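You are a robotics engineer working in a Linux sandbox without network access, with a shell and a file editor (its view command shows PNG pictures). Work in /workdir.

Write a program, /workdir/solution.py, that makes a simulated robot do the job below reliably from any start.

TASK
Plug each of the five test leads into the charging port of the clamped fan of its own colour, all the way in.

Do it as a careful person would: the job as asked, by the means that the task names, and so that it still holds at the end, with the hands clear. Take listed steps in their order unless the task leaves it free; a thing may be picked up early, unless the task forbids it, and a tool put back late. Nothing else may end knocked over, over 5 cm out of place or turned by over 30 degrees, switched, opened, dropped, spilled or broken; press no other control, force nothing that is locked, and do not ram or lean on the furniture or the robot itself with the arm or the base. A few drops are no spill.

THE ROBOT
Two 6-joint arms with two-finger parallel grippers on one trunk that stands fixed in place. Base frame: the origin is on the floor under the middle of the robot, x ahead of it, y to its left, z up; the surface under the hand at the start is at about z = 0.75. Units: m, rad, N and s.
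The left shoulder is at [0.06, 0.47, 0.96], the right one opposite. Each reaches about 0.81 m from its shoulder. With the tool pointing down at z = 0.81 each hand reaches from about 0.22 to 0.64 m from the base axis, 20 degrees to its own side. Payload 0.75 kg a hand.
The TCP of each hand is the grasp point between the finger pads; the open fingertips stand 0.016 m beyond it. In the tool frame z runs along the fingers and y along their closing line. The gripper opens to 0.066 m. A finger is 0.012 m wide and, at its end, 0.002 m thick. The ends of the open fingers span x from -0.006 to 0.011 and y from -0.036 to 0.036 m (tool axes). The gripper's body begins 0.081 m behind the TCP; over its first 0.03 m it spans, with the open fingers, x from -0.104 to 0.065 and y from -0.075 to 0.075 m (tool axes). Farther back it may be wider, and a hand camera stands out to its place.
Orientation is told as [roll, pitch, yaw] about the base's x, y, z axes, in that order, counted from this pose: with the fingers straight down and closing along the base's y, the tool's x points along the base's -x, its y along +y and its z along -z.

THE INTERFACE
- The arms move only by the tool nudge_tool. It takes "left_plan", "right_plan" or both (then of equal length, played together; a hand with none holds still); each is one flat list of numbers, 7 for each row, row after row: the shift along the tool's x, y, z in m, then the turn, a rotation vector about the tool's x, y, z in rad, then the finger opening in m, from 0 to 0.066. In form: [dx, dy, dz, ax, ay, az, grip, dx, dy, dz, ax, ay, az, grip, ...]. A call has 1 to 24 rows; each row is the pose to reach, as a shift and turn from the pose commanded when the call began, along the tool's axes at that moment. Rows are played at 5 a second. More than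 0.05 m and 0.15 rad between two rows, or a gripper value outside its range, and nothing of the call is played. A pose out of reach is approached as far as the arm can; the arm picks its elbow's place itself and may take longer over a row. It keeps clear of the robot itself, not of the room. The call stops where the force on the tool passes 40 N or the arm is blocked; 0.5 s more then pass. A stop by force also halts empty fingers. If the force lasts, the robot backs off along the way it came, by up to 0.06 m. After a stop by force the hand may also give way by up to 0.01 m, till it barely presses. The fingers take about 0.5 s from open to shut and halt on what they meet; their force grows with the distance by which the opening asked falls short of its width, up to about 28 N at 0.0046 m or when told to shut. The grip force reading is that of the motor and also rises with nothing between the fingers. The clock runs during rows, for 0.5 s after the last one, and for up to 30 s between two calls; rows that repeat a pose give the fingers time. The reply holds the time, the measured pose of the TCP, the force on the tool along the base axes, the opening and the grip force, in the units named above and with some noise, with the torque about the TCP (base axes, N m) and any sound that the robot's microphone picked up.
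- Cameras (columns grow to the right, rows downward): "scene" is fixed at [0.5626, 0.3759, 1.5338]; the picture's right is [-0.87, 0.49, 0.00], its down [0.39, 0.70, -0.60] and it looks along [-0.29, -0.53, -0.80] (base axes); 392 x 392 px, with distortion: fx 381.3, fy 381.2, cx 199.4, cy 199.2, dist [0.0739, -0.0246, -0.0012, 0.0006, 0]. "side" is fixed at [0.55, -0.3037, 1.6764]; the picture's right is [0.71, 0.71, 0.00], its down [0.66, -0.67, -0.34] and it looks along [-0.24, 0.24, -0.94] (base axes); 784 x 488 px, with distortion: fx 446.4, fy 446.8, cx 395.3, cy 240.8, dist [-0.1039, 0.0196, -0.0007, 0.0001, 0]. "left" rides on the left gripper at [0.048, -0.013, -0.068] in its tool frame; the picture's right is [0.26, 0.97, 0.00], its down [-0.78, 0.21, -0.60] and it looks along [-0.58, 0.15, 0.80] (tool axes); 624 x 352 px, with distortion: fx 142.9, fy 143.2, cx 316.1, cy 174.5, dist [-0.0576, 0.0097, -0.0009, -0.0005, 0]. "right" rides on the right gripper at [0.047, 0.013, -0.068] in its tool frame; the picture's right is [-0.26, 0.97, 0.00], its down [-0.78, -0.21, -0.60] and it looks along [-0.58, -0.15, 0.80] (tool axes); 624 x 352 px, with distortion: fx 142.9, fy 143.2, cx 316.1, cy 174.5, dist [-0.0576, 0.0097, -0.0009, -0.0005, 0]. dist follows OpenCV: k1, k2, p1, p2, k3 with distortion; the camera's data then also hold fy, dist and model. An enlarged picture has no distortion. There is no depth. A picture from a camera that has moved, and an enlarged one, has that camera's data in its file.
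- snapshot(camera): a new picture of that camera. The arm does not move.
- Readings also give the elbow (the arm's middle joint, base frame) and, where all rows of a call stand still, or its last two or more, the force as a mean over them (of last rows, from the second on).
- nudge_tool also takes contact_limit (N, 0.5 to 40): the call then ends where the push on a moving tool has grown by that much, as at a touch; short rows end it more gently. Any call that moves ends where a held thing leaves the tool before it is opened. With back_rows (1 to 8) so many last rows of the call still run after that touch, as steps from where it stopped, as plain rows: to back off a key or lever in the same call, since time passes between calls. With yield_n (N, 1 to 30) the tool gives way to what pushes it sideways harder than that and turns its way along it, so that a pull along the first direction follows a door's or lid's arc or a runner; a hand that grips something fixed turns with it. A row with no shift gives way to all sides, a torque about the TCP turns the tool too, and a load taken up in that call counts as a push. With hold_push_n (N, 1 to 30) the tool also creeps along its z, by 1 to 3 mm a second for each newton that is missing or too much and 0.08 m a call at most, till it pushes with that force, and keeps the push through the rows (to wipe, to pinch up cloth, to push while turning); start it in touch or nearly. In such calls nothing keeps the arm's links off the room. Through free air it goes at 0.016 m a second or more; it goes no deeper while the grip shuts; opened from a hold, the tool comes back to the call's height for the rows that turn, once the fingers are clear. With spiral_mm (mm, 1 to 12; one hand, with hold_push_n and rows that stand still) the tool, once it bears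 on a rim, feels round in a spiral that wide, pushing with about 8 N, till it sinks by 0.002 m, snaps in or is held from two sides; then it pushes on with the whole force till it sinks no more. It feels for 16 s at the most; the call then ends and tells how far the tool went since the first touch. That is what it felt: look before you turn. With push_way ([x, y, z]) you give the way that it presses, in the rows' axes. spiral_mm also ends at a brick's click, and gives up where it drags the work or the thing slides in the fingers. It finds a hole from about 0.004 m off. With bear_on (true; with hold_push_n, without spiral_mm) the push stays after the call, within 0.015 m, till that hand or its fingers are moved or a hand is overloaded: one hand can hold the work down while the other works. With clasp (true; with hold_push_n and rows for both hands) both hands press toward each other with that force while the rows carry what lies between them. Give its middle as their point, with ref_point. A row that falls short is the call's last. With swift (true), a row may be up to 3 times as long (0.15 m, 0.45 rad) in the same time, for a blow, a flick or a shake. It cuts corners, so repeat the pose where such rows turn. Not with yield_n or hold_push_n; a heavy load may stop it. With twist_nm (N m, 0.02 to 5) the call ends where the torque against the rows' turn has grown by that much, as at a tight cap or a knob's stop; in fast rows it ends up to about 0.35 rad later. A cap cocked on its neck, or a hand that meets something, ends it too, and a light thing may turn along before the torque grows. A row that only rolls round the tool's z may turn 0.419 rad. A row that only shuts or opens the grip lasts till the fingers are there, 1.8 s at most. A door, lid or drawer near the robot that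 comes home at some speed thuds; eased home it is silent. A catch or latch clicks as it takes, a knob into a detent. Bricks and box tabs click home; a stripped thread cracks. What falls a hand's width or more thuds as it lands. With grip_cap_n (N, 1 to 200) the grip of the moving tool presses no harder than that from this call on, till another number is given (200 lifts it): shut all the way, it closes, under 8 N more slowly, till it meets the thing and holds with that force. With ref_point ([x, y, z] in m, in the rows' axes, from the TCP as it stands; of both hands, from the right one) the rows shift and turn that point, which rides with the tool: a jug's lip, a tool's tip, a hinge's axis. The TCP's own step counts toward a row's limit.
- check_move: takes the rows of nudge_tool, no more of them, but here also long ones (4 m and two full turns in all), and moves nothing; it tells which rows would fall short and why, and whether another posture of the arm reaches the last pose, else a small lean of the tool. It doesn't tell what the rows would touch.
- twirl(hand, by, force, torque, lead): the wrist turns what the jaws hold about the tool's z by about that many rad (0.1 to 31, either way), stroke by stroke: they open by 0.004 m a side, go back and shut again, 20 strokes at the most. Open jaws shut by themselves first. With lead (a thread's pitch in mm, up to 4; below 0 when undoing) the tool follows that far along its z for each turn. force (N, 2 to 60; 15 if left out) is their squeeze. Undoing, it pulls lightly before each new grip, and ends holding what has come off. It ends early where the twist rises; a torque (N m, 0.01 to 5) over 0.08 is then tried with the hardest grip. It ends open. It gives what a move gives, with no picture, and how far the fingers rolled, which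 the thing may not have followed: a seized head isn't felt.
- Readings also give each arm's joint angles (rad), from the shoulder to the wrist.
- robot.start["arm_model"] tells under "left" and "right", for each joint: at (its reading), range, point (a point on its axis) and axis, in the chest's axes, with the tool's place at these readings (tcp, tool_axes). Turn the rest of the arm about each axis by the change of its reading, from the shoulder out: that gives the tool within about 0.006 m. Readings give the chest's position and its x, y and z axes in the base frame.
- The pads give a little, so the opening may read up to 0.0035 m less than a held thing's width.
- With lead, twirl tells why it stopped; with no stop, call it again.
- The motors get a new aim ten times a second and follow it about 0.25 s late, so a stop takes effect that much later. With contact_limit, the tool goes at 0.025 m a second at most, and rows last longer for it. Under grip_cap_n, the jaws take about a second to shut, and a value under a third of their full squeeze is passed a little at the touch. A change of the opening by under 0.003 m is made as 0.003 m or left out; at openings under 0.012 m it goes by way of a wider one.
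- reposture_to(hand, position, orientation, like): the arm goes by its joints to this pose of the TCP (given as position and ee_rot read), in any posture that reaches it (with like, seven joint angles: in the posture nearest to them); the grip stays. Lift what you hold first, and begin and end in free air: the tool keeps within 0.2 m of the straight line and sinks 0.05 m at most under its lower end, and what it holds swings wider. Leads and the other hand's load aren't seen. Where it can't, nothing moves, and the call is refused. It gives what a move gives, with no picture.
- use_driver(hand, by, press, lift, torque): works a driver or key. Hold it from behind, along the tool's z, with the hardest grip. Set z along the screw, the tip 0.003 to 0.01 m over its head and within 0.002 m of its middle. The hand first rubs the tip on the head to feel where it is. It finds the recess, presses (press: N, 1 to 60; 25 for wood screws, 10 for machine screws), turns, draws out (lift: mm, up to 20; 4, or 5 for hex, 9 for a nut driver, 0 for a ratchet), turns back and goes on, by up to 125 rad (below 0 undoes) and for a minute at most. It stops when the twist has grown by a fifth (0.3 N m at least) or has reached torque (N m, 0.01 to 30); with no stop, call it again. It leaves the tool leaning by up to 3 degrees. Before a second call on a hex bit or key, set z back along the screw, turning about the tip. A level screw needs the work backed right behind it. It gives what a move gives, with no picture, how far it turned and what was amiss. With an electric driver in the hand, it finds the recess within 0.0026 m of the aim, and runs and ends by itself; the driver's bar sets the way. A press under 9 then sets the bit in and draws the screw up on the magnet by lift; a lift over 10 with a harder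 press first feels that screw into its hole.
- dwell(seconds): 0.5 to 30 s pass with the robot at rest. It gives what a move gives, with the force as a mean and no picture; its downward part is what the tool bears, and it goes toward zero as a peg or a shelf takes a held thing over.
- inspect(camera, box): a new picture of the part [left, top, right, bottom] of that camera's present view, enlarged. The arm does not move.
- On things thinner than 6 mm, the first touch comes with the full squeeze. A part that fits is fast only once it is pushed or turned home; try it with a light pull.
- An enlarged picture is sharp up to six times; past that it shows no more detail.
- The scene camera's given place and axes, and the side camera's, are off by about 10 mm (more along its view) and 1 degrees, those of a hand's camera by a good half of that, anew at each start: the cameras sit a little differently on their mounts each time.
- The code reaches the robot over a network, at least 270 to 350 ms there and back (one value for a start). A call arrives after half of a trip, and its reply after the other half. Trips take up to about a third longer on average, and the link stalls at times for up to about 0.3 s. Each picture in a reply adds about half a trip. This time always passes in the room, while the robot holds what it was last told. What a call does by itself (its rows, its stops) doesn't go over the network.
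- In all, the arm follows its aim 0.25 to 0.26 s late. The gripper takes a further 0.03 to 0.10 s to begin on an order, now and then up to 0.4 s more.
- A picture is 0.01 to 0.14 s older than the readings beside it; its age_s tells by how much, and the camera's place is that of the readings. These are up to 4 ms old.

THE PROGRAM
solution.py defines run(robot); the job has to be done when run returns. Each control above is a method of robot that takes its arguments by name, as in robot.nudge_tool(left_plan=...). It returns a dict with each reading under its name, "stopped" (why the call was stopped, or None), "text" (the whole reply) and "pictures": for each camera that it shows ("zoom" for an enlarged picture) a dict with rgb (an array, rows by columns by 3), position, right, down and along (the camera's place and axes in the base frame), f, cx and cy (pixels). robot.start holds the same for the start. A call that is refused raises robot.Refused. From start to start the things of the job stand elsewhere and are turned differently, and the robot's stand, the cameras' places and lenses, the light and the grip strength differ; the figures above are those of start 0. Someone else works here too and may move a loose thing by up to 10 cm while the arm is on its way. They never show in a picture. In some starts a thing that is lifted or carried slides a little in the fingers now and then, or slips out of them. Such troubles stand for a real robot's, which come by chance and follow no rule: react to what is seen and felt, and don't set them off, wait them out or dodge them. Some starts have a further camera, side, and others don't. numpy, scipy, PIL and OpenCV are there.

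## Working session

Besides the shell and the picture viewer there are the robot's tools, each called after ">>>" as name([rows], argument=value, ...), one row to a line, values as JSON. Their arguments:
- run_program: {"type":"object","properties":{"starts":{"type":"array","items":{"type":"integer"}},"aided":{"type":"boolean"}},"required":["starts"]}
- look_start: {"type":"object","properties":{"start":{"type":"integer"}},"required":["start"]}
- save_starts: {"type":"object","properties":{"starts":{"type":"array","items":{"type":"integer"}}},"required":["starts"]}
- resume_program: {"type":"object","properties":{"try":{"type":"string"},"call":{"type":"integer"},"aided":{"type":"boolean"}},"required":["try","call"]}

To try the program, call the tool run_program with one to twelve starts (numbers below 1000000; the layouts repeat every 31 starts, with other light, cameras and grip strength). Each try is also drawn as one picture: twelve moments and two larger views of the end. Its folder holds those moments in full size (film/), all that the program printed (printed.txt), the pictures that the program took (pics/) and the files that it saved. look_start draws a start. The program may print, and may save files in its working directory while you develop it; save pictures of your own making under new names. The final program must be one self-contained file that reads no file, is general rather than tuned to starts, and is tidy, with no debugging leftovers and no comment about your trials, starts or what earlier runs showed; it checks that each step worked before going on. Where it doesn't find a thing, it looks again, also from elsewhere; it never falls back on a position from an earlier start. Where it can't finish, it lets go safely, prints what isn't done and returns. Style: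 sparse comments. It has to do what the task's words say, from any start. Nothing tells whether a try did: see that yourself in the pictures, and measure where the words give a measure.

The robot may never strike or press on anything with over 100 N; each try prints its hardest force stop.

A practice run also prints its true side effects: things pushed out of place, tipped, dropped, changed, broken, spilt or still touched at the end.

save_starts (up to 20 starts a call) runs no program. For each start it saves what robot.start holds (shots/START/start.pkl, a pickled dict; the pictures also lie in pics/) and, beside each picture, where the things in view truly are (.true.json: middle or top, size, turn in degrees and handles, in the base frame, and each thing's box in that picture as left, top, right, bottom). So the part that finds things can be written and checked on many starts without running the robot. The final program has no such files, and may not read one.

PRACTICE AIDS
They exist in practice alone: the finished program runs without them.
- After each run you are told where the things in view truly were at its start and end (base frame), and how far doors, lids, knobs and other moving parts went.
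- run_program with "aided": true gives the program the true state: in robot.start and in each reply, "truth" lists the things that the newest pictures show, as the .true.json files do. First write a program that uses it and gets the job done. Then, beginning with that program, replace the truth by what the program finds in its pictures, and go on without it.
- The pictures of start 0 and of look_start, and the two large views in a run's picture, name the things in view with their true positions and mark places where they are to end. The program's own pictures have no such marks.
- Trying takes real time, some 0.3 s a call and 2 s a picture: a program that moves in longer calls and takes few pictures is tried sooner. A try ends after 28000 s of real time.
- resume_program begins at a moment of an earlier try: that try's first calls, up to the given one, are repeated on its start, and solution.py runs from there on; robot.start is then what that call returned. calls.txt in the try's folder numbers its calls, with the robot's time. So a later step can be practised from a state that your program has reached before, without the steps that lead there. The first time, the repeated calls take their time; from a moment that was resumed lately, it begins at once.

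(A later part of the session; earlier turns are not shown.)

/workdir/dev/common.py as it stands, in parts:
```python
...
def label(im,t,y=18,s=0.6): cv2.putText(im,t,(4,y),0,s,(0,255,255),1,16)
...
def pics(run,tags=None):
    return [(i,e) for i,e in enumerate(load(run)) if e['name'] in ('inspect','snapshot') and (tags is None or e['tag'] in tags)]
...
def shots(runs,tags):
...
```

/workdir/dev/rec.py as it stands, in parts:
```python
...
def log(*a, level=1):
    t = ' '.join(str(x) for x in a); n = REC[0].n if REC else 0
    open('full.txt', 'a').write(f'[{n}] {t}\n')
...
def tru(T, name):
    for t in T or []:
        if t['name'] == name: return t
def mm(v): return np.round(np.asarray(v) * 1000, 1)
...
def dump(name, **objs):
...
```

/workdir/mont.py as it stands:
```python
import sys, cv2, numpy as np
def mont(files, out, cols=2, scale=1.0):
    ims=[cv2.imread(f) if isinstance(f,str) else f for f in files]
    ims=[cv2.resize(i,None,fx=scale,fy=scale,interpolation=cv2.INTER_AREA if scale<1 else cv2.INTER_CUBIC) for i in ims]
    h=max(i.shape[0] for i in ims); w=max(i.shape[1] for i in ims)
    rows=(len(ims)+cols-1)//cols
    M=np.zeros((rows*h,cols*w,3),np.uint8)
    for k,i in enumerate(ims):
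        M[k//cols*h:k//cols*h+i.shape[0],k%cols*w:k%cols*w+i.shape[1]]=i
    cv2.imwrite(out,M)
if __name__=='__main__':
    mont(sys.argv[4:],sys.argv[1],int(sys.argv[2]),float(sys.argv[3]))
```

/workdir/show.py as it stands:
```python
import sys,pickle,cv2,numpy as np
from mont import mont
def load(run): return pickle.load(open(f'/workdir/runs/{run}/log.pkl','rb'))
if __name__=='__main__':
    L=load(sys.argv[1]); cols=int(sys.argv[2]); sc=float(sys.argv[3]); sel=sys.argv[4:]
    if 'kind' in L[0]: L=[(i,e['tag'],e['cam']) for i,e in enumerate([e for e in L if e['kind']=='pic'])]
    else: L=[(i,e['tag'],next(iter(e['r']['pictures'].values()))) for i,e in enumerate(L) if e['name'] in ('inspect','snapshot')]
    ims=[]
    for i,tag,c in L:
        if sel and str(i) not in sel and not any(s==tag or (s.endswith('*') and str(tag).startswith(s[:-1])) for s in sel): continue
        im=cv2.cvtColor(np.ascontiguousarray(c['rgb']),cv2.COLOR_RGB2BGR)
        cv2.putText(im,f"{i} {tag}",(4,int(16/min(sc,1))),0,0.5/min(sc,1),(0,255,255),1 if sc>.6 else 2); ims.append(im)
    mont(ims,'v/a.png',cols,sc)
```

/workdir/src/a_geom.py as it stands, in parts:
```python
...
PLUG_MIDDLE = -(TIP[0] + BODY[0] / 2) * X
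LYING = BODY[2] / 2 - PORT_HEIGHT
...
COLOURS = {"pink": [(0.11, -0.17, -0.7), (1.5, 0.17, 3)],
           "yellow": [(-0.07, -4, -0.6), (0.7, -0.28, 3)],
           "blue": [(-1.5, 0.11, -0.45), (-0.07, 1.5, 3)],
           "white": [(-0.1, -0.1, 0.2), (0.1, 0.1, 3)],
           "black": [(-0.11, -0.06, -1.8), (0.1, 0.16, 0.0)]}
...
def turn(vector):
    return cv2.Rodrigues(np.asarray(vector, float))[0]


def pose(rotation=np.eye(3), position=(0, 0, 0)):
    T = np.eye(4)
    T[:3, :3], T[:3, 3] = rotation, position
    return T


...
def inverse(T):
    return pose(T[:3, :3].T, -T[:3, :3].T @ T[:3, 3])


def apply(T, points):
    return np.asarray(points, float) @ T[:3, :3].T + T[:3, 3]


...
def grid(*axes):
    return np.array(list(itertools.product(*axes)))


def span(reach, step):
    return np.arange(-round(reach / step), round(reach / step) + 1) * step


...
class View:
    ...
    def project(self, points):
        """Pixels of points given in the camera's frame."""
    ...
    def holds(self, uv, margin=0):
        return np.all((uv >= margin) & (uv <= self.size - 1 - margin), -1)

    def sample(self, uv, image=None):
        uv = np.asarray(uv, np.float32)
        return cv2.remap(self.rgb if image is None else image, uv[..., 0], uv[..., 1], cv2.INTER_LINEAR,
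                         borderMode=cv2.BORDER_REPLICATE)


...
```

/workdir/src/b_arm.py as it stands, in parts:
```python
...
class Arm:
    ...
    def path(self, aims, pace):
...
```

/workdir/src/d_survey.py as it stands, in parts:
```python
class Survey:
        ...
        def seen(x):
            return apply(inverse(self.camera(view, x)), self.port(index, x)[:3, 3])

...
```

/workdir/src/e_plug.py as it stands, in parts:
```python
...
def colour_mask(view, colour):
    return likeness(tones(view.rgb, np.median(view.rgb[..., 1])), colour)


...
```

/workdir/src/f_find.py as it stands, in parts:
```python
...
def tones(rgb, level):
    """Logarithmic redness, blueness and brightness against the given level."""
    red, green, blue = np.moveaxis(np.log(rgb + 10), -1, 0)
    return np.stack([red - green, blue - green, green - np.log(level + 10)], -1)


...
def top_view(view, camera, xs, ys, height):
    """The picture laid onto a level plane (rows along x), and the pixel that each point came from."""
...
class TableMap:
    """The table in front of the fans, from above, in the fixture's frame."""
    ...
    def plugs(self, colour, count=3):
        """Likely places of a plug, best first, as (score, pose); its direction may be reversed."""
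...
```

>>> run_program(starts=[1,3,5,7], aided=true)

```text
start 1: the program ran to its end; ended at 622 s after 395 calls; force stops 1, the hardest at 40 N; side effects: none; picture: runs/020_start1/film.png
truly, at the start (base frame, m): black test lead middle [0.306, 0.114, 0.753]; black plug middle [0.315, 0.078, 0.754], turned -89.0 degrees; pink test lead middle [0.314, 0.054, 0.753]; pink plug middle [0.34, 0.047, 0.754], turned -84.0 degrees; white test lead middle [0.305, -0.041, 0.753]; white plug middle [0.313, -0.068, 0.754], turned -84.0 degrees; blue test lead middle [0.297, -0.122, 0.753]; blue plug middle [0.279, -0.158, 0.754], turned -89.0 degrees; yellow test lead middle [0.313, -0.184, 0.753]; yellow plug middle [0.336, -0.195, 0.754], turned -90.0 degrees
truly, at the end (base frame, m): black test lead middle [0.342, 0.098, 0.804]; black plug middle [0.341, 0.03, 0.817], turned -91.0 degrees; pink test lead middle [0.326, 0.096, 0.78]; pink plug middle [0.34, 0.107, 0.816], turned -81.0 degrees; white test lead middle [0.32, -0.077, 0.787]; white plug middle [0.341, -0.13, 0.817], turned -90.0 degrees; blue test lead middle [0.32, -0.153, 0.789]; blue plug middle [0.341, -0.21, 0.817], turned -90.0 degrees; yellow test lead middle [0.341, -0.109, 0.771]; yellow plug middle [0.341, -0.05, 0.817], turned -90.0 degrees
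pink lead: the plug did not stay in
pink lead: the plug is out of reach
pink lead: the plug is out of reach
pink lead: the plug is out of reach
pink lead: the plug is out of reach
pink lead: the plug is out of reach
pink lead: the plug is out of reach
Not plugged in: pink

start 3: the program ran to its end; ended at 718 s after 456 calls; force stops 0; side effects: none; picture: runs/020_start3/film.png
truly, at the start (base frame, m): black test lead middle [0.413, 0.131, 0.753]; black plug middle [0.436, 0.109, 0.754], turned -90.0 degrees; pink test lead middle [0.41, 0.054, 0.753]; pink plug middle [0.427, 0.033, 0.754], turned -91.0 degrees; white test lead middle [0.397, -0.018, 0.753]; white plug middle [0.37, -0.034, 0.754], turned -88.0 degrees; blue test lead middle [0.4, -0.119, 0.753]; blue plug middle [0.391, -0.157, 0.754], turned -96.0 degrees; yellow test lead middle [0.402, -0.197, 0.753]; yellow plug middle [0.403, -0.225, 0.754], turned -87.0 degrees
truly, at the end (base frame, m): black test lead middle [0.419, 0.086, 0.784]; black plug middle [0.441, 0.03, 0.817], turned -90.0 degrees; pink test lead middle [0.403, 0.041, 0.753]; pink plug middle [0.401, -0.011, 0.754], turned -116.0 degrees; white test lead middle [0.421, -0.072, 0.789]; white plug middle [0.441, -0.13, 0.817], turned -90.0 degrees; blue test lead middle [0.421, -0.156, 0.79]; blue plug middle [0.441, -0.21, 0.817], turned -90.0 degrees; yellow test lead middle [0.44, -0.11, 0.774]; yellow plug middle [0.441, -0.05, 0.817], turned -90.0 degrees
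pink lead: the plug was not found
pink lead: the plug was not found
pink lead: the plug was not found
pink lead: the plug was not found
pink lead: the plug is out of reach
pink lead: the plug is out of reach
pink lead: the plug is out of reach
Not plugged in: pink

start 5: the program ran to its end; ended at 737 s after 483 calls; force stops 0; side effects: none; picture: runs/020_start5/film.png
truly, at the start (base frame, m): black test lead middle [0.398, 0.222, 0.753]; black plug middle [0.384, 0.189, 0.754], turned -91.0 degrees; pink test lead middle [0.4, 0.162, 0.753]; pink plug middle [0.386, 0.141, 0.754], turned -95.0 degrees; white test lead middle [0.398, 0.066, 0.753]; white plug middle [0.385, 0.033, 0.754], turned -94.0 degrees; blue test lead middle [0.401, -0.006, 0.753]; blue plug middle [0.394, -0.029, 0.754], turned -90.0 degrees; yellow test lead middle [0.412, -0.113, 0.753]; yellow plug middle [0.434, -0.142, 0.754], turned -83.0 degrees
truly, at the end (base frame, m): black test lead middle [0.421, 0.185, 0.79]; black plug middle [0.441, 0.13, 0.817], turned -90.0 degrees; pink test lead middle [0.429, 0.199, 0.784]; pink plug middle [0.441, 0.21, 0.817], turned -90.0 degrees; white test lead middle [0.42, 0.024, 0.787]; white plug middle [0.441, -0.03, 0.817], turned -90.0 degrees; blue test lead middle [0.421, -0.056, 0.79]; blue plug middle [0.441, -0.11, 0.817], turned -90.0 degrees; yellow test lead middle [0.442, -0.008, 0.772]; yellow plug middle [0.441, 0.05, 0.816], turned -90.0 degrees
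pink lead: the plug is out of reach
pink lead: the plug is out of reach
pink lead: the plug was not found
All five leads are plugged in.

start 7: the program ran to its end; ended at 545 s after 368 calls; force stops 1, the hardest at 40 N; side effects: none; picture: runs/020_start7/film.png
truly, at the start (base frame, m): black test lead middle [0.297, 0.117, 0.753]; black plug middle [0.276, 0.078, 0.754], turned -93.0 degrees; pink test lead middle [0.31, 0.045, 0.753]; pink plug middle [0.329, 0.021, 0.754], turned -89.0 degrees; white test lead middle [0.313, -0.02, 0.753]; white plug middle [0.333, -0.037, 0.754], turned -89.0 degrees; blue test lead middle [0.302, -0.112, 0.753]; blue plug middle [0.302, -0.139, 0.754], turned -92.0 degrees; yellow test lead middle [0.317, -0.229, 0.753]; yellow plug middle [0.345, -0.27, 0.754], turned -86.0 degrees
truly, at the end (base frame, m): black test lead middle [0.32, 0.087, 0.788]; black plug middle [0.341, 0.03, 0.817], turned -90.0 degrees; pink test lead middle [0.328, 0.101, 0.779]; pink plug middle [0.341, 0.11, 0.817], turned -90.0 degrees; white test lead middle [0.319, -0.076, 0.785]; white plug middle [0.341, -0.13, 0.817], turned -90.0 degrees; blue test lead middle [0.321, -0.157, 0.789]; blue plug middle [0.341, -0.21, 0.817], turned -90.0 degrees; yellow test lead middle [0.342, -0.108, 0.773]; yellow plug middle [0.341, -0.05, 0.817], turned -90.0 degrees
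All five leads are plugged in.
```

```bash
cd /workdir && ./brief.sh 020
```

```text
== 020_start1
F[(0.98)] left 8/8 F[(0.98)] right 9/9 
64:yellow r0.35 mv L0.96 P(-1,-0,1 w11.3) H0.94 
94:blue r0.35 in L0.92 P(0,2,1 w11.3) H0.9 H0.93 OK(8.2,-1.0,-0.3)u Sbl0.93/0.3 
138:white r0.35 in L0.99 P(1,1,1 w11.3) H0.82 H0.99 OK(7.7,-0.9,-0.0)u Swh0.93/0.3 
181:pink r0.45 mv L0.97 P(-2,2,1 w11.3) H0.97 
215:black l0.35 in L0.85 P(2,-1,1 w11.3) H0.82 H0.76 OK(8.7,1.4,-0.8)u Sbl0.81/0.8 
260:pink l0.55 in L0.79 P(4,-3,1 w11.3) H0.99 
  282 ! carry left hand out of reach, approached as far as the arm can: row 3 (row 3: the arm would meet the robot's
 H0.99 OK(6.6,0.6,-0.1)u Spi0.29/-0.7 
  311 TROUBLE pink the plug did not stay in 
314:yellow r0.35 in L0.97 
  333 ! set_grip  stopped in row 1 (right hand): the force on the tool passed its limit at 40 N (the readings are fr
 P(-1,-2,0 w20.4) P(0,1,3 w11.3) H0.88 H0.9 OK(8.3,-1.1,-0.4)u Sye0.93/0.3 
  371 TROUBLE pink the plug is out of reach 
  374 TROUBLE pink the plug is out of reach 
  376 TROUBLE pink the plug is out of reach 
  378 TROUBLE pink the plug is out of reach 
  380 TROUBLE pink the plug is out of reach 
  382 TROUBLE pink the plug is out of reach Sbl0.92/0.3 Swh0.91/0.1 Sye0.91/0.3 Sbl0.9/0.7
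== 020_start3
F[(0.99)] left 8/8 F[(1.0)] right 8/8 
65:yellow r0.35 mv L0.95 P(-0,2,-0 w11.4) H0.84 
94:blue r0.35 in L0.93 P(-0,-0,0 w11.2) H0.84 H0.9 OK(7.8,-0.4,-0.6)u Sbl0.91/0.6 
140:white r0.35 in L0.98 P(1,1,1 w11.6) H0.89 H0.82 OK(7.9,-0.2,-0.6)u Swh0.89/0.8 
185:pink l0.35 mv L0.96 P(1,-2,0 w11.4) H0.71 Spi0.32/-4.6 
  235 TROUBLE pink the plug was not found 
238:yellow r0.35 in L0.91 
245:yellow r0.35 in L0.95 P(-1,-0,-0 w11.4) H0.85 H0.88 OK(8.4,-0.2,-0.7)u Sye0.89/1.0 
288:black l0.35 mv L0.92 P(-0,-1,0 w11.4) H0.89 
318:pink l0.65 in L0.1 Spi0.3/-5.3 
  341 TROUBLE pink the plug was not found 
344:pink l0.65 in L0.11 Spi0.3/-5.0 
  366 TROUBLE pink the plug was not found 
369:pink l0.65 in L0.16 Spi0.3/-5.0 
  392 TROUBLE pink the plug was not found 
392:black l0.35 in L0.93 P(-0,-3,2 w11.4) H0.84 H0.88 OK(7.9,0.9,-0.2)u Sbl0.93/0.7 
  438 TROUBLE pink the plug is out of reach 
  440 TROUBLE pink the plug is out of reach 
  442 TROUBLE pink the plug is out of reach Sbl0.79/0.6 Sye0.92/0.4 Swh0.88/0.6 Sbl0.89/0.5
== 020_start5
F[(1.0)] left 8/8 F[(0.99)] right 8/8 
63:yellow r0.35 mv L0.96 P(-0,1,-0 w11.2) H0.9 
92:blue r0.35 in L0.93 P(1,0,1 w11.2) H0.9 H0.93 OK(7.9,0.0,-0.9)u Sbl0.89/0.5 
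138:white r0.35 in L0.92 
144:white r0.35 in L0.92 P(-0,3,0 w11.5) H0.91[dx-0 dz3 p-58] H0.95 FAIL(1.3,1.1,-0.7)u H0.93 OK(7.4,-0.2,-0.4)u Swh0.91/0.5 
205:pink l0.35 mv L0.96 P(0,-0,0 w11.2) H0.82 
  237 TROUBLE pink the plug is out of reach 
  240 TROUBLE pink the plug is out of reach 
242:pink l0.75 mv L0.13 
254:pink l0.35 mv L0.1 Spi0.34/-4.4 
  271 TROUBLE pink the plug was not found 
274:pink l0.75 mv L0.12 
286:pink l0.35 mv L0.1 
300:black l0.35 in L0.96 P(2,-2,1 w11.2) H0.81[dx1 dz3 p-53] H0.83 OK(8.6,-0.1,-0.5)u Sbl0.81/0.9 
344:pink l0.35 in L0.97 P(-2,-0,-0 w11.2) H0.73 H0.76 OK(7.9,-0.1,-0.7)u Spi0.89/0.5 
389:yellow r0.65 in L0.98 P(-0,1,1 w11.2) H0.95 H0.99 FAIL(1.1,-0.7,-0.8)u H0.98 
  459 ! steer stops so far: 1 stopped in row 5 (right hand): the arm was blocked; the commanded pose is now the meas
 OK(5.9,-0.4,-0.0)u Sye0.87/0.2 Spi0.86/0.6 Sbl0.78/0.4 Sye0.88/0.1 Swh0.9/0.4 Sbl0.87/0.7
== 020_start7
F[(0.95)] left 8/8 F[(0.99)] right 8/8 
63:blue r0.35 in L0.96 
  79 ! set_grip  stopped in row 1 (right hand): the force on the tool passed its limit at 40 N (the readings are fr
 P(1,1,1 w11.4) H0.83 H0.89 FAIL(1.2,1.6,-0.2)u H0.84 OK(7.8,-0.5,-0.3)u Sbl0.77/-0.1 
125:white r0.35 in L0.91 P(1,1,1 w11.4) H0.84 H0.78 FAIL(0.9,0.8,0.3)u H0.78 OK(7.3,-0.5,0.2)u Swh0.82/-0.2 
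185:pink r0.35 mv L0.97 P(-0,1,0 w11.1) H0.81 
213:black l0.35 in L0.86 P(0,-1,1 w11.1) H0.85 H0.79 OK(8.9,0.8,-1.0)u Sbl0.86/0.7 
259:pink l0.55 in L0.99 P(1,-2,1 w11.4) H0.97 H0.99 OK(8.5,0.6,-0.4)u Spi0.93/0.7 
305:yellow r0.35 in L0.71 P(-2,-0,2 w11.4) H0.79 H0.81 OK(8.5,-1.1,-0.4)u Sye0.88/-0.0 Sbl0.85/0.2 Swh0.89/0.2 Sye0.87/0.2 Sbl0.75/0.3 Spi0.93/0.6
```

```bash
cd /workdir && sed -n '/^\[260\]/,/^\[31[01]\]/p' runs/020_start1/full.txt | cut -c1-190 | grep -v '\]   0.0' | tail -32; python3 show.py 020_start1 3 0.68 263 264 265 279 280 281 282 283 284 285 297 298 299 300 301 302 303 304 305 306 307 308 309 310 311
```

```text
[260] seated black 0.81 0.0 [ 0.8  0.   0.1 -2.8 -3.7 -0.5]
[260] plan 0.3 pink yellow
[260] TAKE pink left pitch 0.55 to [  6.5 160.    0. ]
[263] sight True [ 0.2 -0.2]
[266] lying 0.79 [-48.5  38.1   0.1] [-0.    0.01 -0.46]
[279] pick [ 3.5 -3.3  0.7] 0.0113
[281] held 0.99 [ -0.1   0.   -0.3   4.3  18.1 -10.1] 0.0113
[282]    ! carry left hand out of reach, approached as far as the arm can: row 3 (row 3: the arm would meet the robot's body; short by 0.002 m and 0.052 rad)
[284] held 0.99 [-0.5 -0.1  0.2  1.1 -2.8  0.5] 0.0113
[298]   2.5 [ 0.2 -0.1  0. ] [-5.  2.  1.] 
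[299]   5.0 [1.4 0.2 0.1] [-9.  5. -2.] 
[300]   5.0 [1.4 0.2 0. ] [-9.  7.  1.] 
[301]   7.5 [1.9 0.  0.1] [-11.   3.   1.] 
[302]  10.0 [ 3.5  0.2 -0. ] [-14.   5.   0.] 
[303]  10.0 [ 4.   0.2 -0. ] [-15.   5.   1.] 
[304]  12.5 [4.3 0.2 0.1] [-17.   3.   3.] 
[305]    ! steer heard: snap
[305]  15.0 [ 6.4  0.6 -0.1] [-19.   6.   0.] heard: snap
[306] push True [ 6.6  0.6 -0.1] heard: snap 
[311] seated pink 0.29 1.0 [ -0.7  -1.4   0.1   1.3 -13.4  -8. ]
```

View /workdir/v/a.png

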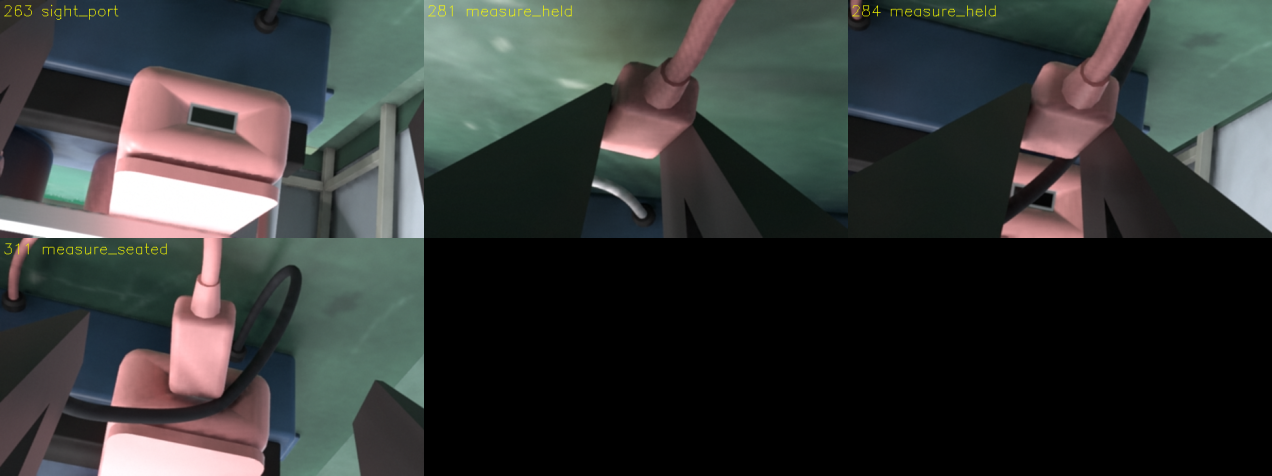

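```bash
cd /workdir && python3 - <<'E'
from dev.common import *
for run,ids in (('020_start1',(260,266,281,284,311)),('020_start7',(259,265,280,283,305)),('020_start5',(344,350,366,389))):
    L=load(run)
    for i in ids:
        i=max(k for k,e in pics(run) if k<=i); e=L[i]; T=e['r']['truth']; w=tru(T,'black plug') or tru(T,'pink plug')
        org=e['ctx']['frame'][:3,3]
        print(run[-1],i,e['tag'][:14],*[f"{n} {(mm(np.array(tru(T,n+' test lead')['corners'])-org)).round().astype(int).tolist()} top {int((tru(T,n+' test lead')['top_z']-.8165)*1000)}" for n in('black','pink') if tru(T,n+' test lead')])
ims=[]
for s in (1,5,7):
    a=cv2.imread(f'runs/020_start{s}/film.png'); ims.append(a[600:,640:])
for s in (1,5,7):
    f=sorted(glob.glob(f'runs/020_start{s}/film/*'))[-1]; ims.append(cv2.imread(f))
mont(ims,'v/a.png',3,.68)
E
```

```text
1 260 measure_seated black [[59, 181, -58], [44, 180, -58], [-72, 102, -8], [-21, 81, 0]] top 0 pink [[59, 101, -58], [-95, 100, -64], [-93, 68, -64], [59, 101, -58]] top -58
1 266 measure_lying black [[59, 181, -58], [36, 180, -60], [-64, 101, -44], [-21, 81, 0]] top 0 pink [[59, 101, -58], [-95, 100, -64], [-93, 68, -64], [59, 101, -58]] top -58
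1 281 measure_held black [[59, 181, -58], [44, 180, -60], [-69, 98, -34], [-21, 81, 0]] top 0 pink [[59, 101, -58], [-95, 103, -64], [-93, 69, -56], [59, 101, -58]] top -50
1 284 measure_held black [[59, 181, -58], [6, 181, -56], [-45, 104, 8], [-21, 81, 0]] top 22 pink [[59, 101, -58], [-76, 180, -42], [-85, 164, -24], [59, 101, -58]] top -5
1 311 measure_seated black [[59, 181, -58], [9, 185, -48], [-37, 93, 2], [-21, 81, 0]] top 24 pink [[59, 101, -58], [-57, 183, -32], [-68, 166, -24], [59, 101, -58]] top -2
7 259 measure_seated black [[42, 171, -58], [23, 170, -60], [-85, 98, -4], [-38, 71, 0]] top 0 pink [[42, 91, -58], [42, 91, -58], [-114, 82, -64], [-109, 51, -64]] top -58
7 265 measure_lying black [[42, 171, -58], [16, 170, -62], [-85, 97, -24], [-38, 71, 0]] top 0 pink [[42, 91, -58], [42, 91, -58], [-114, 82, -64], [-109, 51, -64]] top -58
7 279 measure_held black [[42, 171, -58], [19, 170, -60], [-86, 97, -4], [-38, 71, 0]] top 0 pink [[42, 91, -58], [-86, 178, -36], [-97, 162, -20], [42, 91, -58]] top -3
7 279 measure_held black [[42, 171, -58], [19, 170, -60], [-86, 97, -4], [-38, 71, 0]] top 0 pink [[42, 91, -58], [-86, 178, -36], [-97, 162, -20], [42, 91, -58]] top -3
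7 305 measure_seated black [[42, 171, -58], [19, 170, -60], [-86, 97, -4], [-38, 71, 0]] top 0 pink [[42, 91, -58], [-69, 182, -30], [-80, 169, -16], [42, 91, -58]] top 0
5 344 measure_seated black [[42, 176, -58], [23, 175, -60], [-86, 101, -2], [-38, 76, 0]] top 1 pink [[42, 96, -58], [42, 96, -58], [-120, 66, -64], [-116, 38, -64]] top -58
5 350 measure_lying black [[42, 176, -58], [23, 175, -60], [-86, 101, -2], [-38, 76, 0]] top 1 pink [[42, 96, -58], [42, 96, -58], [-120, 66, -64], [-116, 38, -64]] top -58
5 366 measure_held black [[42, 176, -58], [23, 175, -60], [-86, 102, 0], [-38, 76, 0]] top 1 pink [[42, 96, -58], [-84, 185, -10], [-95, 168, 0], [42, 96, -58]] top 4
5 389 measure_seated black [[42, 176, -58], [23, 175, -60], [-86, 101, 0], [-38, 76, 0]] top 1 pink [[42, 96, -58], [-61, 190, -12], [-74, 176, -2], [42, 96, -58]] top 0
```

View /workdir/v/a.png

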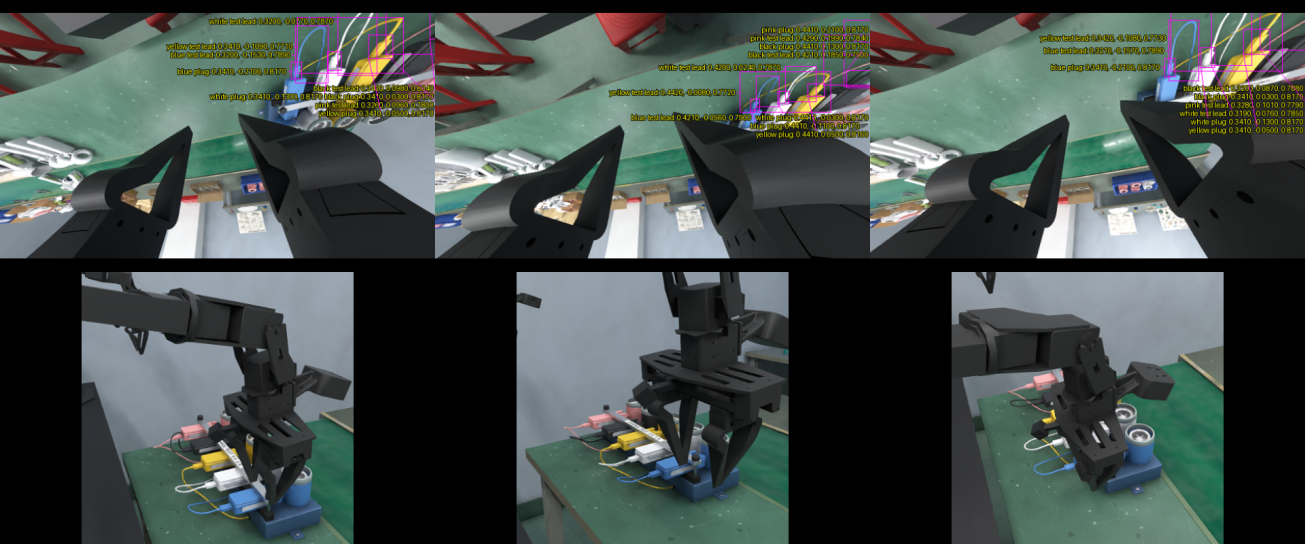

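```bash
cd /workdir && python3 - <<'E'
from dev.common import *
ims=[]
for run,lo in (('020_start3',205),('020_start5',225),('020_start7',200)):
    for c in [c for c in shots([run],['scan']) if c['i']>lo][:2]:
        v=c['view']; t=TableMap(v,c['camera'],c['mount']); im=bgr(v); label(im,f"{run} {c['i']}"); ims.append(im)
        p=tru(c['truth'],'pink plug'); print(run,c['i'],p and (mm(np.array(p['centre'])-c['frame'][:3,3]),p['yaw']),[(round(s,2),mm(apply(P,PLUG_MIDDLE)[:2]).tolist()) for s,P in t.plugs('pink')])
mont(ims,'v/a.png',3,.68)
E
```

```text
020_start3 220 (array([-58. ,  47.4, -62.4]), -116.0) []
020_start3 224 (array([-51.1,  37. , -62.5]), -116.0) []
020_start5 237 (array([-64.2,  31.3, -62.5]), -90.0) [(np.float32(0.5), [9.0, 97.5]), (np.float32(0.47), [-13.5, 94.5]), (np.float32(0.42), [-34.5, 90.0])]
020_start5 240 (array([-64.2,  31.3, -62.5]), -90.0) [(np.float32(0.49), [12.0, 97.5]), (np.float32(0.45), [-10.5, 94.5]), (np.float32(0.38), [-31.5, 91.5])]
020_start7 213 (array([-49.7,  39. , -62.6]), -114.0) [(np.float32(0.99), [-52.5, 36.0]), (np.float32(0.5), [-3.0, 99.0]), (np.float32(0.43), [-24.0, 100.5])]
```

View /workdir/v/a.png

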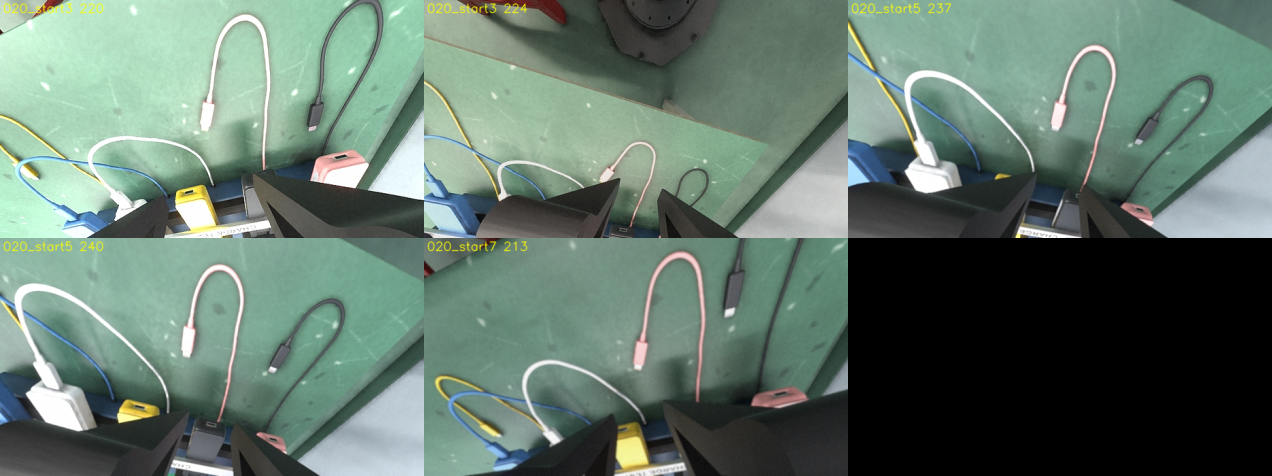

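```bash
cd /workdir && cat >> dev/common.py <<'E'
_ORG={}
def origin(run):
    if run not in _ORG:
        for e in load(run):
            t=tru(e['r'].get('truth'),'white test lead')
            if t: g=max(t['corners'],key=lambda p:p[0]); _ORG[run]=np.array([g[0]-.05,g[1]-.02,.8165]); break
    return _ORG[run]
def true_plug(c,colour):
    t=tru(c['truth'],colour+' plug')
    if t: return pose(turn(np.radians(t['yaw']+90)*Z),np.array(t['centre'])-origin(c['run']))@pose(position=-PLUG_MIDDLE)
def allruns(*pre): return sorted(os.path.basename(os.path.dirname(f)) for p in pre for f in glob.glob(f'/workdir/runs/{p}*/log.pkl'))
import os
E
cat > dev/t_col.py <<'E'
from dev.common import *
rows=[]
for c in shots(allruns(*sys.argv[1:]),['scan','measure_lying']):
    v=c['view']; t=TableMap(v,c['camera'],c['mount']); tab=np.median(v.rgb.reshape(-1,3),0)
    for col in COLOURS:
        P=true_plug(c,col)
        if P is None or P[2,3]>-.055: continue
        m=apply(P,PLUG_MIDDLE); ij=(np.searchsorted(t.xs,m[0]),np.searchsorted(t.ys,m[1]))
        uv=v.project(apply(inverse(c['camera'])@P,grid(span(.006,.002),span(.002,.001),[.004])+PLUG_MIDDLE))
        if not v.holds(uv,3).all() or (c['tag']=='scan' and not t.seen[ij]) or (c['tag']!='scan' and col!=c['colour']): continue
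        rgb=np.median(v.sample(uv[None])[0],0); rows.append((col,c['run'],c['side'],c['tag'],*rgb,*tones(rgb,tab[1]),*tones(tab,128)))
pickle.dump(rows,open('v/col.pkl','wb'))
im=np.full((600,1200,3),255,np.uint8); C=dict(pink=(200,100,255),yellow=(0,200,230),blue=(255,100,0),white=(160,160,160),black=(0,0,0))
for k,(a,b,sx,sy) in enumerate(((7,8,500,350),(7,9,500,200))):
    o=np.array([330+600*k,230 if k==0 else 300]); cv2.line(im,(600*k,o[1]),(600*k+600,o[1]),(220,220,220)); cv2.line(im,(o[0],0),(o[0],600),(220,220,220))
    for col,(lo,hi) in COLOURS.items(): cv2.rectangle(im,(int(o[0]+max(lo[0],-.64)*sx),int(o[1]-lo[b-7]*sy)),(int(o[0]+min(hi[0],.53)*sx),int(o[1]-hi[b-7]*sy)),C[col])
    for r in rows:
        cv2.circle(im,(int(o[0]+r[a]*sx),int(o[1]-r[b]*sy)),3,C[r[0]],-1 if max(r[4:7])<250 else 1)
        cv2.circle(im,(int(o[0]+r[10]*sx),int(o[1]-(r[11] if k==0 else 0)*sy)),2,(0,180,0),-1)
cv2.imwrite('v/a.png',im)
for r in rows:
    if r[0]=='pink' and r[7]<.16: print(r[:4],np.round(r[4:],2))
E
python3 -m dev.t_col 018 019 020 | tail -12
```

```text
('pink', '020_start5', 'left', 'scan') [254.79 254.53 254.79   0.     0.     0.42  -0.29  -0.12   0.23]
('pink', '020_start5', 'left', 'scan') [254.97 243.81 244.49   0.04   0.     0.39  -0.31  -0.14   0.21]
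('pink', '020_start5', 'left', 'scan') [254.77 241.56 241.34   0.05  -0.     0.47  -0.29  -0.11   0.13]
('pink', '020_start5', 'left', 'scan') [254.9  252.39 253.05   0.01   0.     0.39  -0.3   -0.14   0.25]
('pink', '020_start5', 'left', 'scan') [254.9  254.69 254.85   0.     0.     0.55  -0.23  -0.08   0.1 ]
('pink', '020_start5', 'left', 'scan') [254.34 254.67 254.44  -0.    -0.     0.39  -0.3   -0.12   0.27]
('pink', '020_start5', 'left', 'scan') [254.62 254.62 254.72   0.     0.     0.47  -0.28  -0.11   0.18]
('pink', '020_start5', 'left', 'scan') [254.3  233.98 235.86   0.08   0.01   0.38  -0.31  -0.14   0.19]
('pink', '020_start5', 'left', 'scan') [254.63 254.77 255.    -0.     0.     0.45  -0.29  -0.12   0.2 ]
('pink', '020_start5', 'left', 'scan') [254.25 240.13 241.06   0.05   0.     0.39  -0.31  -0.14   0.21]
('pink', '020_start5', 'left', 'scan') [254.34 253.44 252.97   0.    -0.     0.6   -0.22  -0.09   0.05]
('pink', '020_start7', 'right', 'scan') [245.05 208.63 209.92   0.15   0.01   0.42  -0.26  -0.13   0.04]
```

View /workdir/v/a.png

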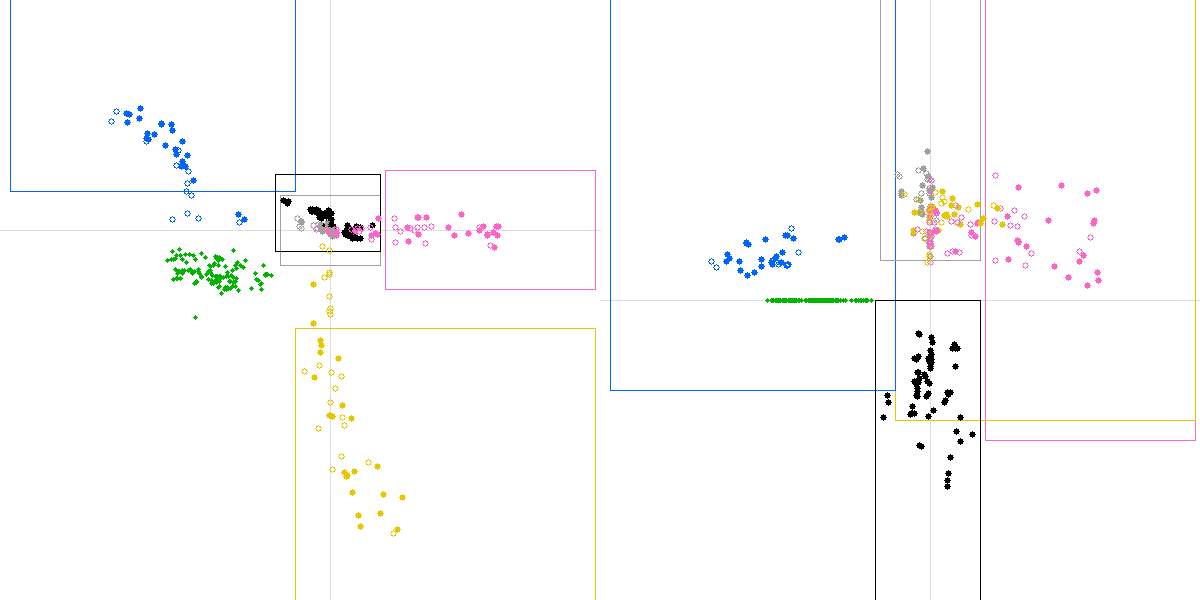

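```bash
cd /workdir && cat > dev/t_crop.py <<'E'
from dev.common import *
cand={c:[] for c in COLOURS}
for c in shots(allruns(*sys.argv[1:]),['scan','measure_lying']):
    v=c['view']; t=TableMap(v,c['camera'],c['mount'])
    for col in COLOURS:
        P=true_plug(c,col)
        if P is None or P[2,3]>-.055: continue
        m=apply(P,PLUG_MIDDLE); ij=(np.searchsorted(t.xs,m[0]),np.searchsorted(t.ys,m[1]))
        uv=v.project(apply(inverse(c['camera'])@P,grid(span(.006,.002),span(.002,.001),[.004])+PLUG_MIDDLE))
        if not v.holds(uv,3).all() or (c['tag']=='scan' and not t.seen[ij]) or (c['tag']!='scan' and col!=c['colour']): continue
        like=v.sample(uv[None],colour_mask(v,col)).mean()
        rgb,_=top_view(v,c['camera'],m[0]+span(.03,.0004),m[1]+span(.02,.0004),LYING)
        cand[col].append((like,c['tag'],bgr(rgb),c['run']))
ims=[]
for col in COLOURS:
    for tag,n in (('scan',9),('measure_lying',3)):
        L=sorted([x for x in cand[col] if x[1]==tag],key=lambda x:x[0]); L=L[:2*n:2] if tag=='scan' else L[:n]
        for x in L: im=x[2].copy(); label(im,f"{x[0]:.2f} {x[3][-1]}",14,.45); ims.append(im)
mont(ims,'v/a.png',12,1)
E
python3 -m dev.t_crop 018 019 020
```

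```text
(no output)
```

View /workdir/v/a.png

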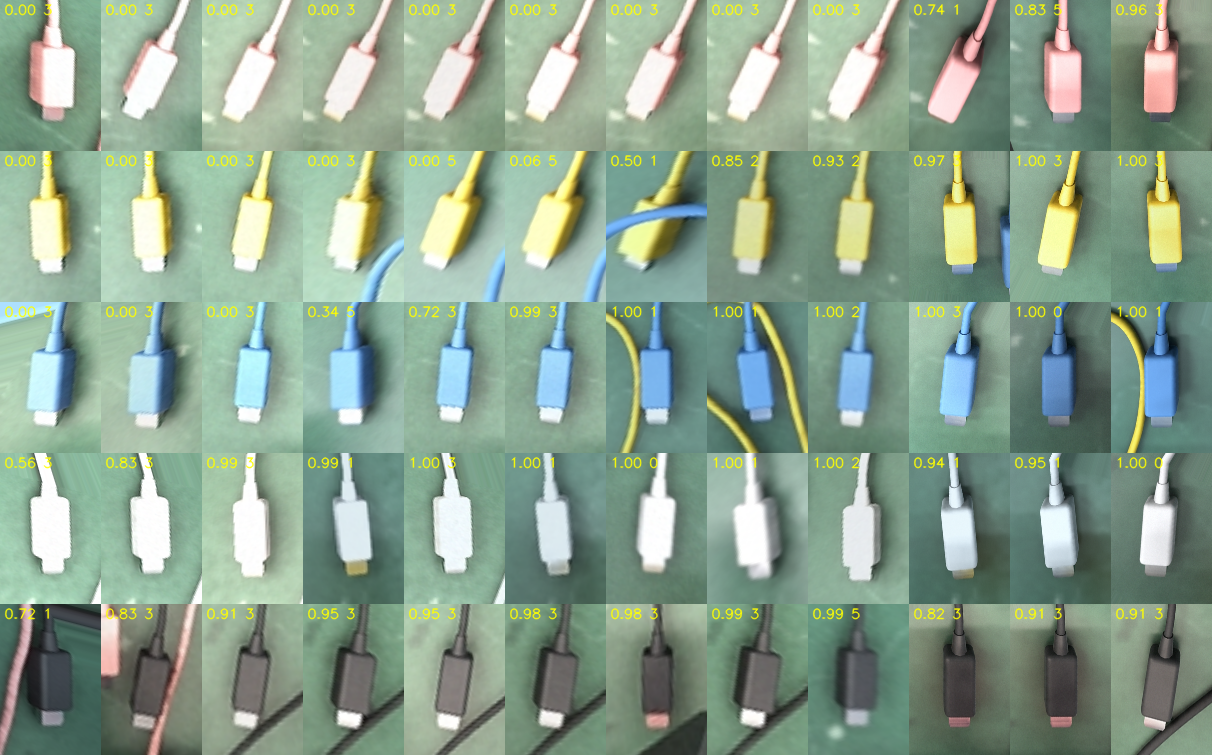

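```bash
cd /workdir && p(){ awk -v a=$2 -v b=$3 '{n=substr($1,2)+0; if(n>=a&&n<=b) print}' runs/$1/full.txt | cut -c1-130; }; p 020_start1 327 338; echo; p 020_start7 73 80;  echo; p 020_start7 88 101 | grep -v held; echo; p 020_start7 154 162; echo; p 020_start5 170 178; echo; p 020_start5 450 461; python3 - <<'E'
from dev.common import *
ims=[]
for run in ('020_start7','020_start5'):
  n=0
  for c in shots([run],['measure_held']):
    P=c['camera']@inverse(c['mount'])@c['held']
    if P[2,3]>-.01 and n<6 and (run[-1]=='7' or c['i']>380):
        n+=1; im=bgr(c['view'])[:,150:480].copy(); label(im,f"{run[-1]} {c['i']}"); ims.append(im)
mont(ims,'v/a.png',4,.9)
E
```

```text
[327]   0.0 [-2.4  2.  10. ] [0. 1. 3.]
[328]   0.0 [-1.8  0.1  6.9] [1. 2. 4.]
[329]   0.0 [-2.2 -1.1  1.8] [-1. -2.  3.]
[330]   0.0 [-2.8 -1.6  0.6] [-5. -4.  7.]
[331]   0.0 [-2.4 -1.5  0.4] [-12.  -6.  22.]
[332]   0.0 [-2.2 -1.4  0.3] [-19. -11.  32.]
[333]    ! set_grip stops so far: 1, the hardest at 40 N stopped in row 1 (right hand): the force on the tool passed its limit at 
[333] pick [-1.4 -2.2  0.3] 0.0204
[336]   0.0 [0.7 0.4 5.9] [ 0.  2. -0.]
[337]   0.0 [0.7 1.  5.8] [0. 0. 2.]
[338]   0.0 [0.9 1.1 3.1] [-0.  0.  3.]

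[73]   0.0 [-3.2  0.3  7.9] [-2. -5.  3.]
[74]   0.0 [-0.9 -0.2  3.8] [-3. -5.  3.]
[75]   0.0 [ 0.1 -0.2  2.4] [-2. -4.  4.]
[76]   0.0 [0.3 0.3 1.4] [-5. -6.  8.]
[77]   0.0 [0.5 0.6 1.3] [-7. -6. 17.]
[78]   0.0 [0.6 0.7 1.3] [ -9. -10.  24.]
[79]    ! set_grip stops so far: 1, the hardest at 40 N stopped in row 1 (right hand): the force on the tool passed its limit at 4
[79] pick [0.6 0.7 1.3] 0.0114

[88]   0.0 [-7.5 -0.2  0.5] [-4. -3.  1.] 
[89]   0.0 [-4.4  1.3 -0.3] [-4. -5.  2.] 
[90]   0.0 [-3.4  0.6 -0.3] [-3. -4.  1.] 
[91]   0.0 [-1.7 -0.2  0. ] [-5. -4.  1.] 
[92]   0.0 [-0.   0.7 -0.4] [-4. -4.  3.] 
[93]   0.0 [0.8 1.8 0.1] [-5. -2.  1.] 
[94]   2.5 [ 0.9  1.7 -0.2] [-7.  0.  0.] 
[95]   5.0 [ 0.9  1.7 -0.1] [-10.  -1.   3.] 
[96]   7.5 [ 1.1  1.6 -0.2] [-12.   1.   4.] 
[97]  10.0 [ 1.2  1.6 -0.2] [-14.   2.   0.] 
[97] push False [ 1.2  1.6 -0.2]  

[154]   0.0 [-0.8  0.7  0.4] [-5. -5.  2.] 
[155]   0.0 [-0.6  0.8  0.4] [-6. -5.  2.] 
[156]   2.5 [0.5 1.4 0.2] [-8. -5.  4.] 
[157]   2.5 [0.5 1.3 0.2] [-8. -6.  5.] 
[158]   5.0 [0.6 1.1 0.2] [-10.  -5.   4.] 
[159]   7.5 [0.9 0.9 0.3] [-11.   1.   6.] 
[160]  10.0 [0.9 0.8 0.3] [-14.  -0.   5.] 
[160] push False [0.9 0.8 0.3]  

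[170]   0.0 [-2.4  2.1  2.8] [-3. -2.  2.] 
[171]   0.0 [-1.6  1.4  1.6] [-3. -3.  1.] 
[172]   0.0 [-1.2  0.8  0. ] [0. 2. 2.] 
[173]   0.0 [-2.2 -2.1 -1.8] [-7. -9.  1.] 
[174]   0.0 [-1.8 -1.9 -0.8] [-6. -8.  1.] 
[175]   0.0 [-1.  -1.   0.2] [-5. -8.  0.] 
[176]   0.0 [-0.3 -0.   0.2] [ -9. -10.   2.] 
[177]   2.5 [ 0.5  1.3 -0.1] [-9. -8.  2.] 
[178]   5.0 [ 0.8  1.3 -0.2] [-15. -12.   2.] 

[450]   0.0 [-1.   1.4 -0.1] [ -8. -12.   2.] 
[451]   2.5 [-0.5  1.5 -0.5] [-1. 10.  4.] 
[452]   5.0 [-0.2  1.2 -0.5] [-10.  -4.   3.] 
[453]   7.5 [ 0.1  1.1 -0.8] [-6. 12.  3.] 
[454]  10.0 [ 2.2  0.7 -0.8] [-5. 15.  1.] 
[455]  10.0 [ 2.3  0.4 -0.6] [-17. -10.  -3.] 
[456]  12.5 [ 2.7  0.2 -0.8] [-18.  -8.  -3.] 
[457]  15.0 [ 4.2  0.1 -0.9] [-7. 18. -5.] 
[458]    ! steer heard: snap
[458]  15.0 [ 6.2 -0.  -0.9] [-20. -10.  -5.] heard: snap
[459]    ! steer stops so far: 1 stopped in row 5 (right hand): the arm was blocked; the commanded pose is now the measured one
[459] push True [ 5.9 -0.4 -0. ] heard: snap 
```

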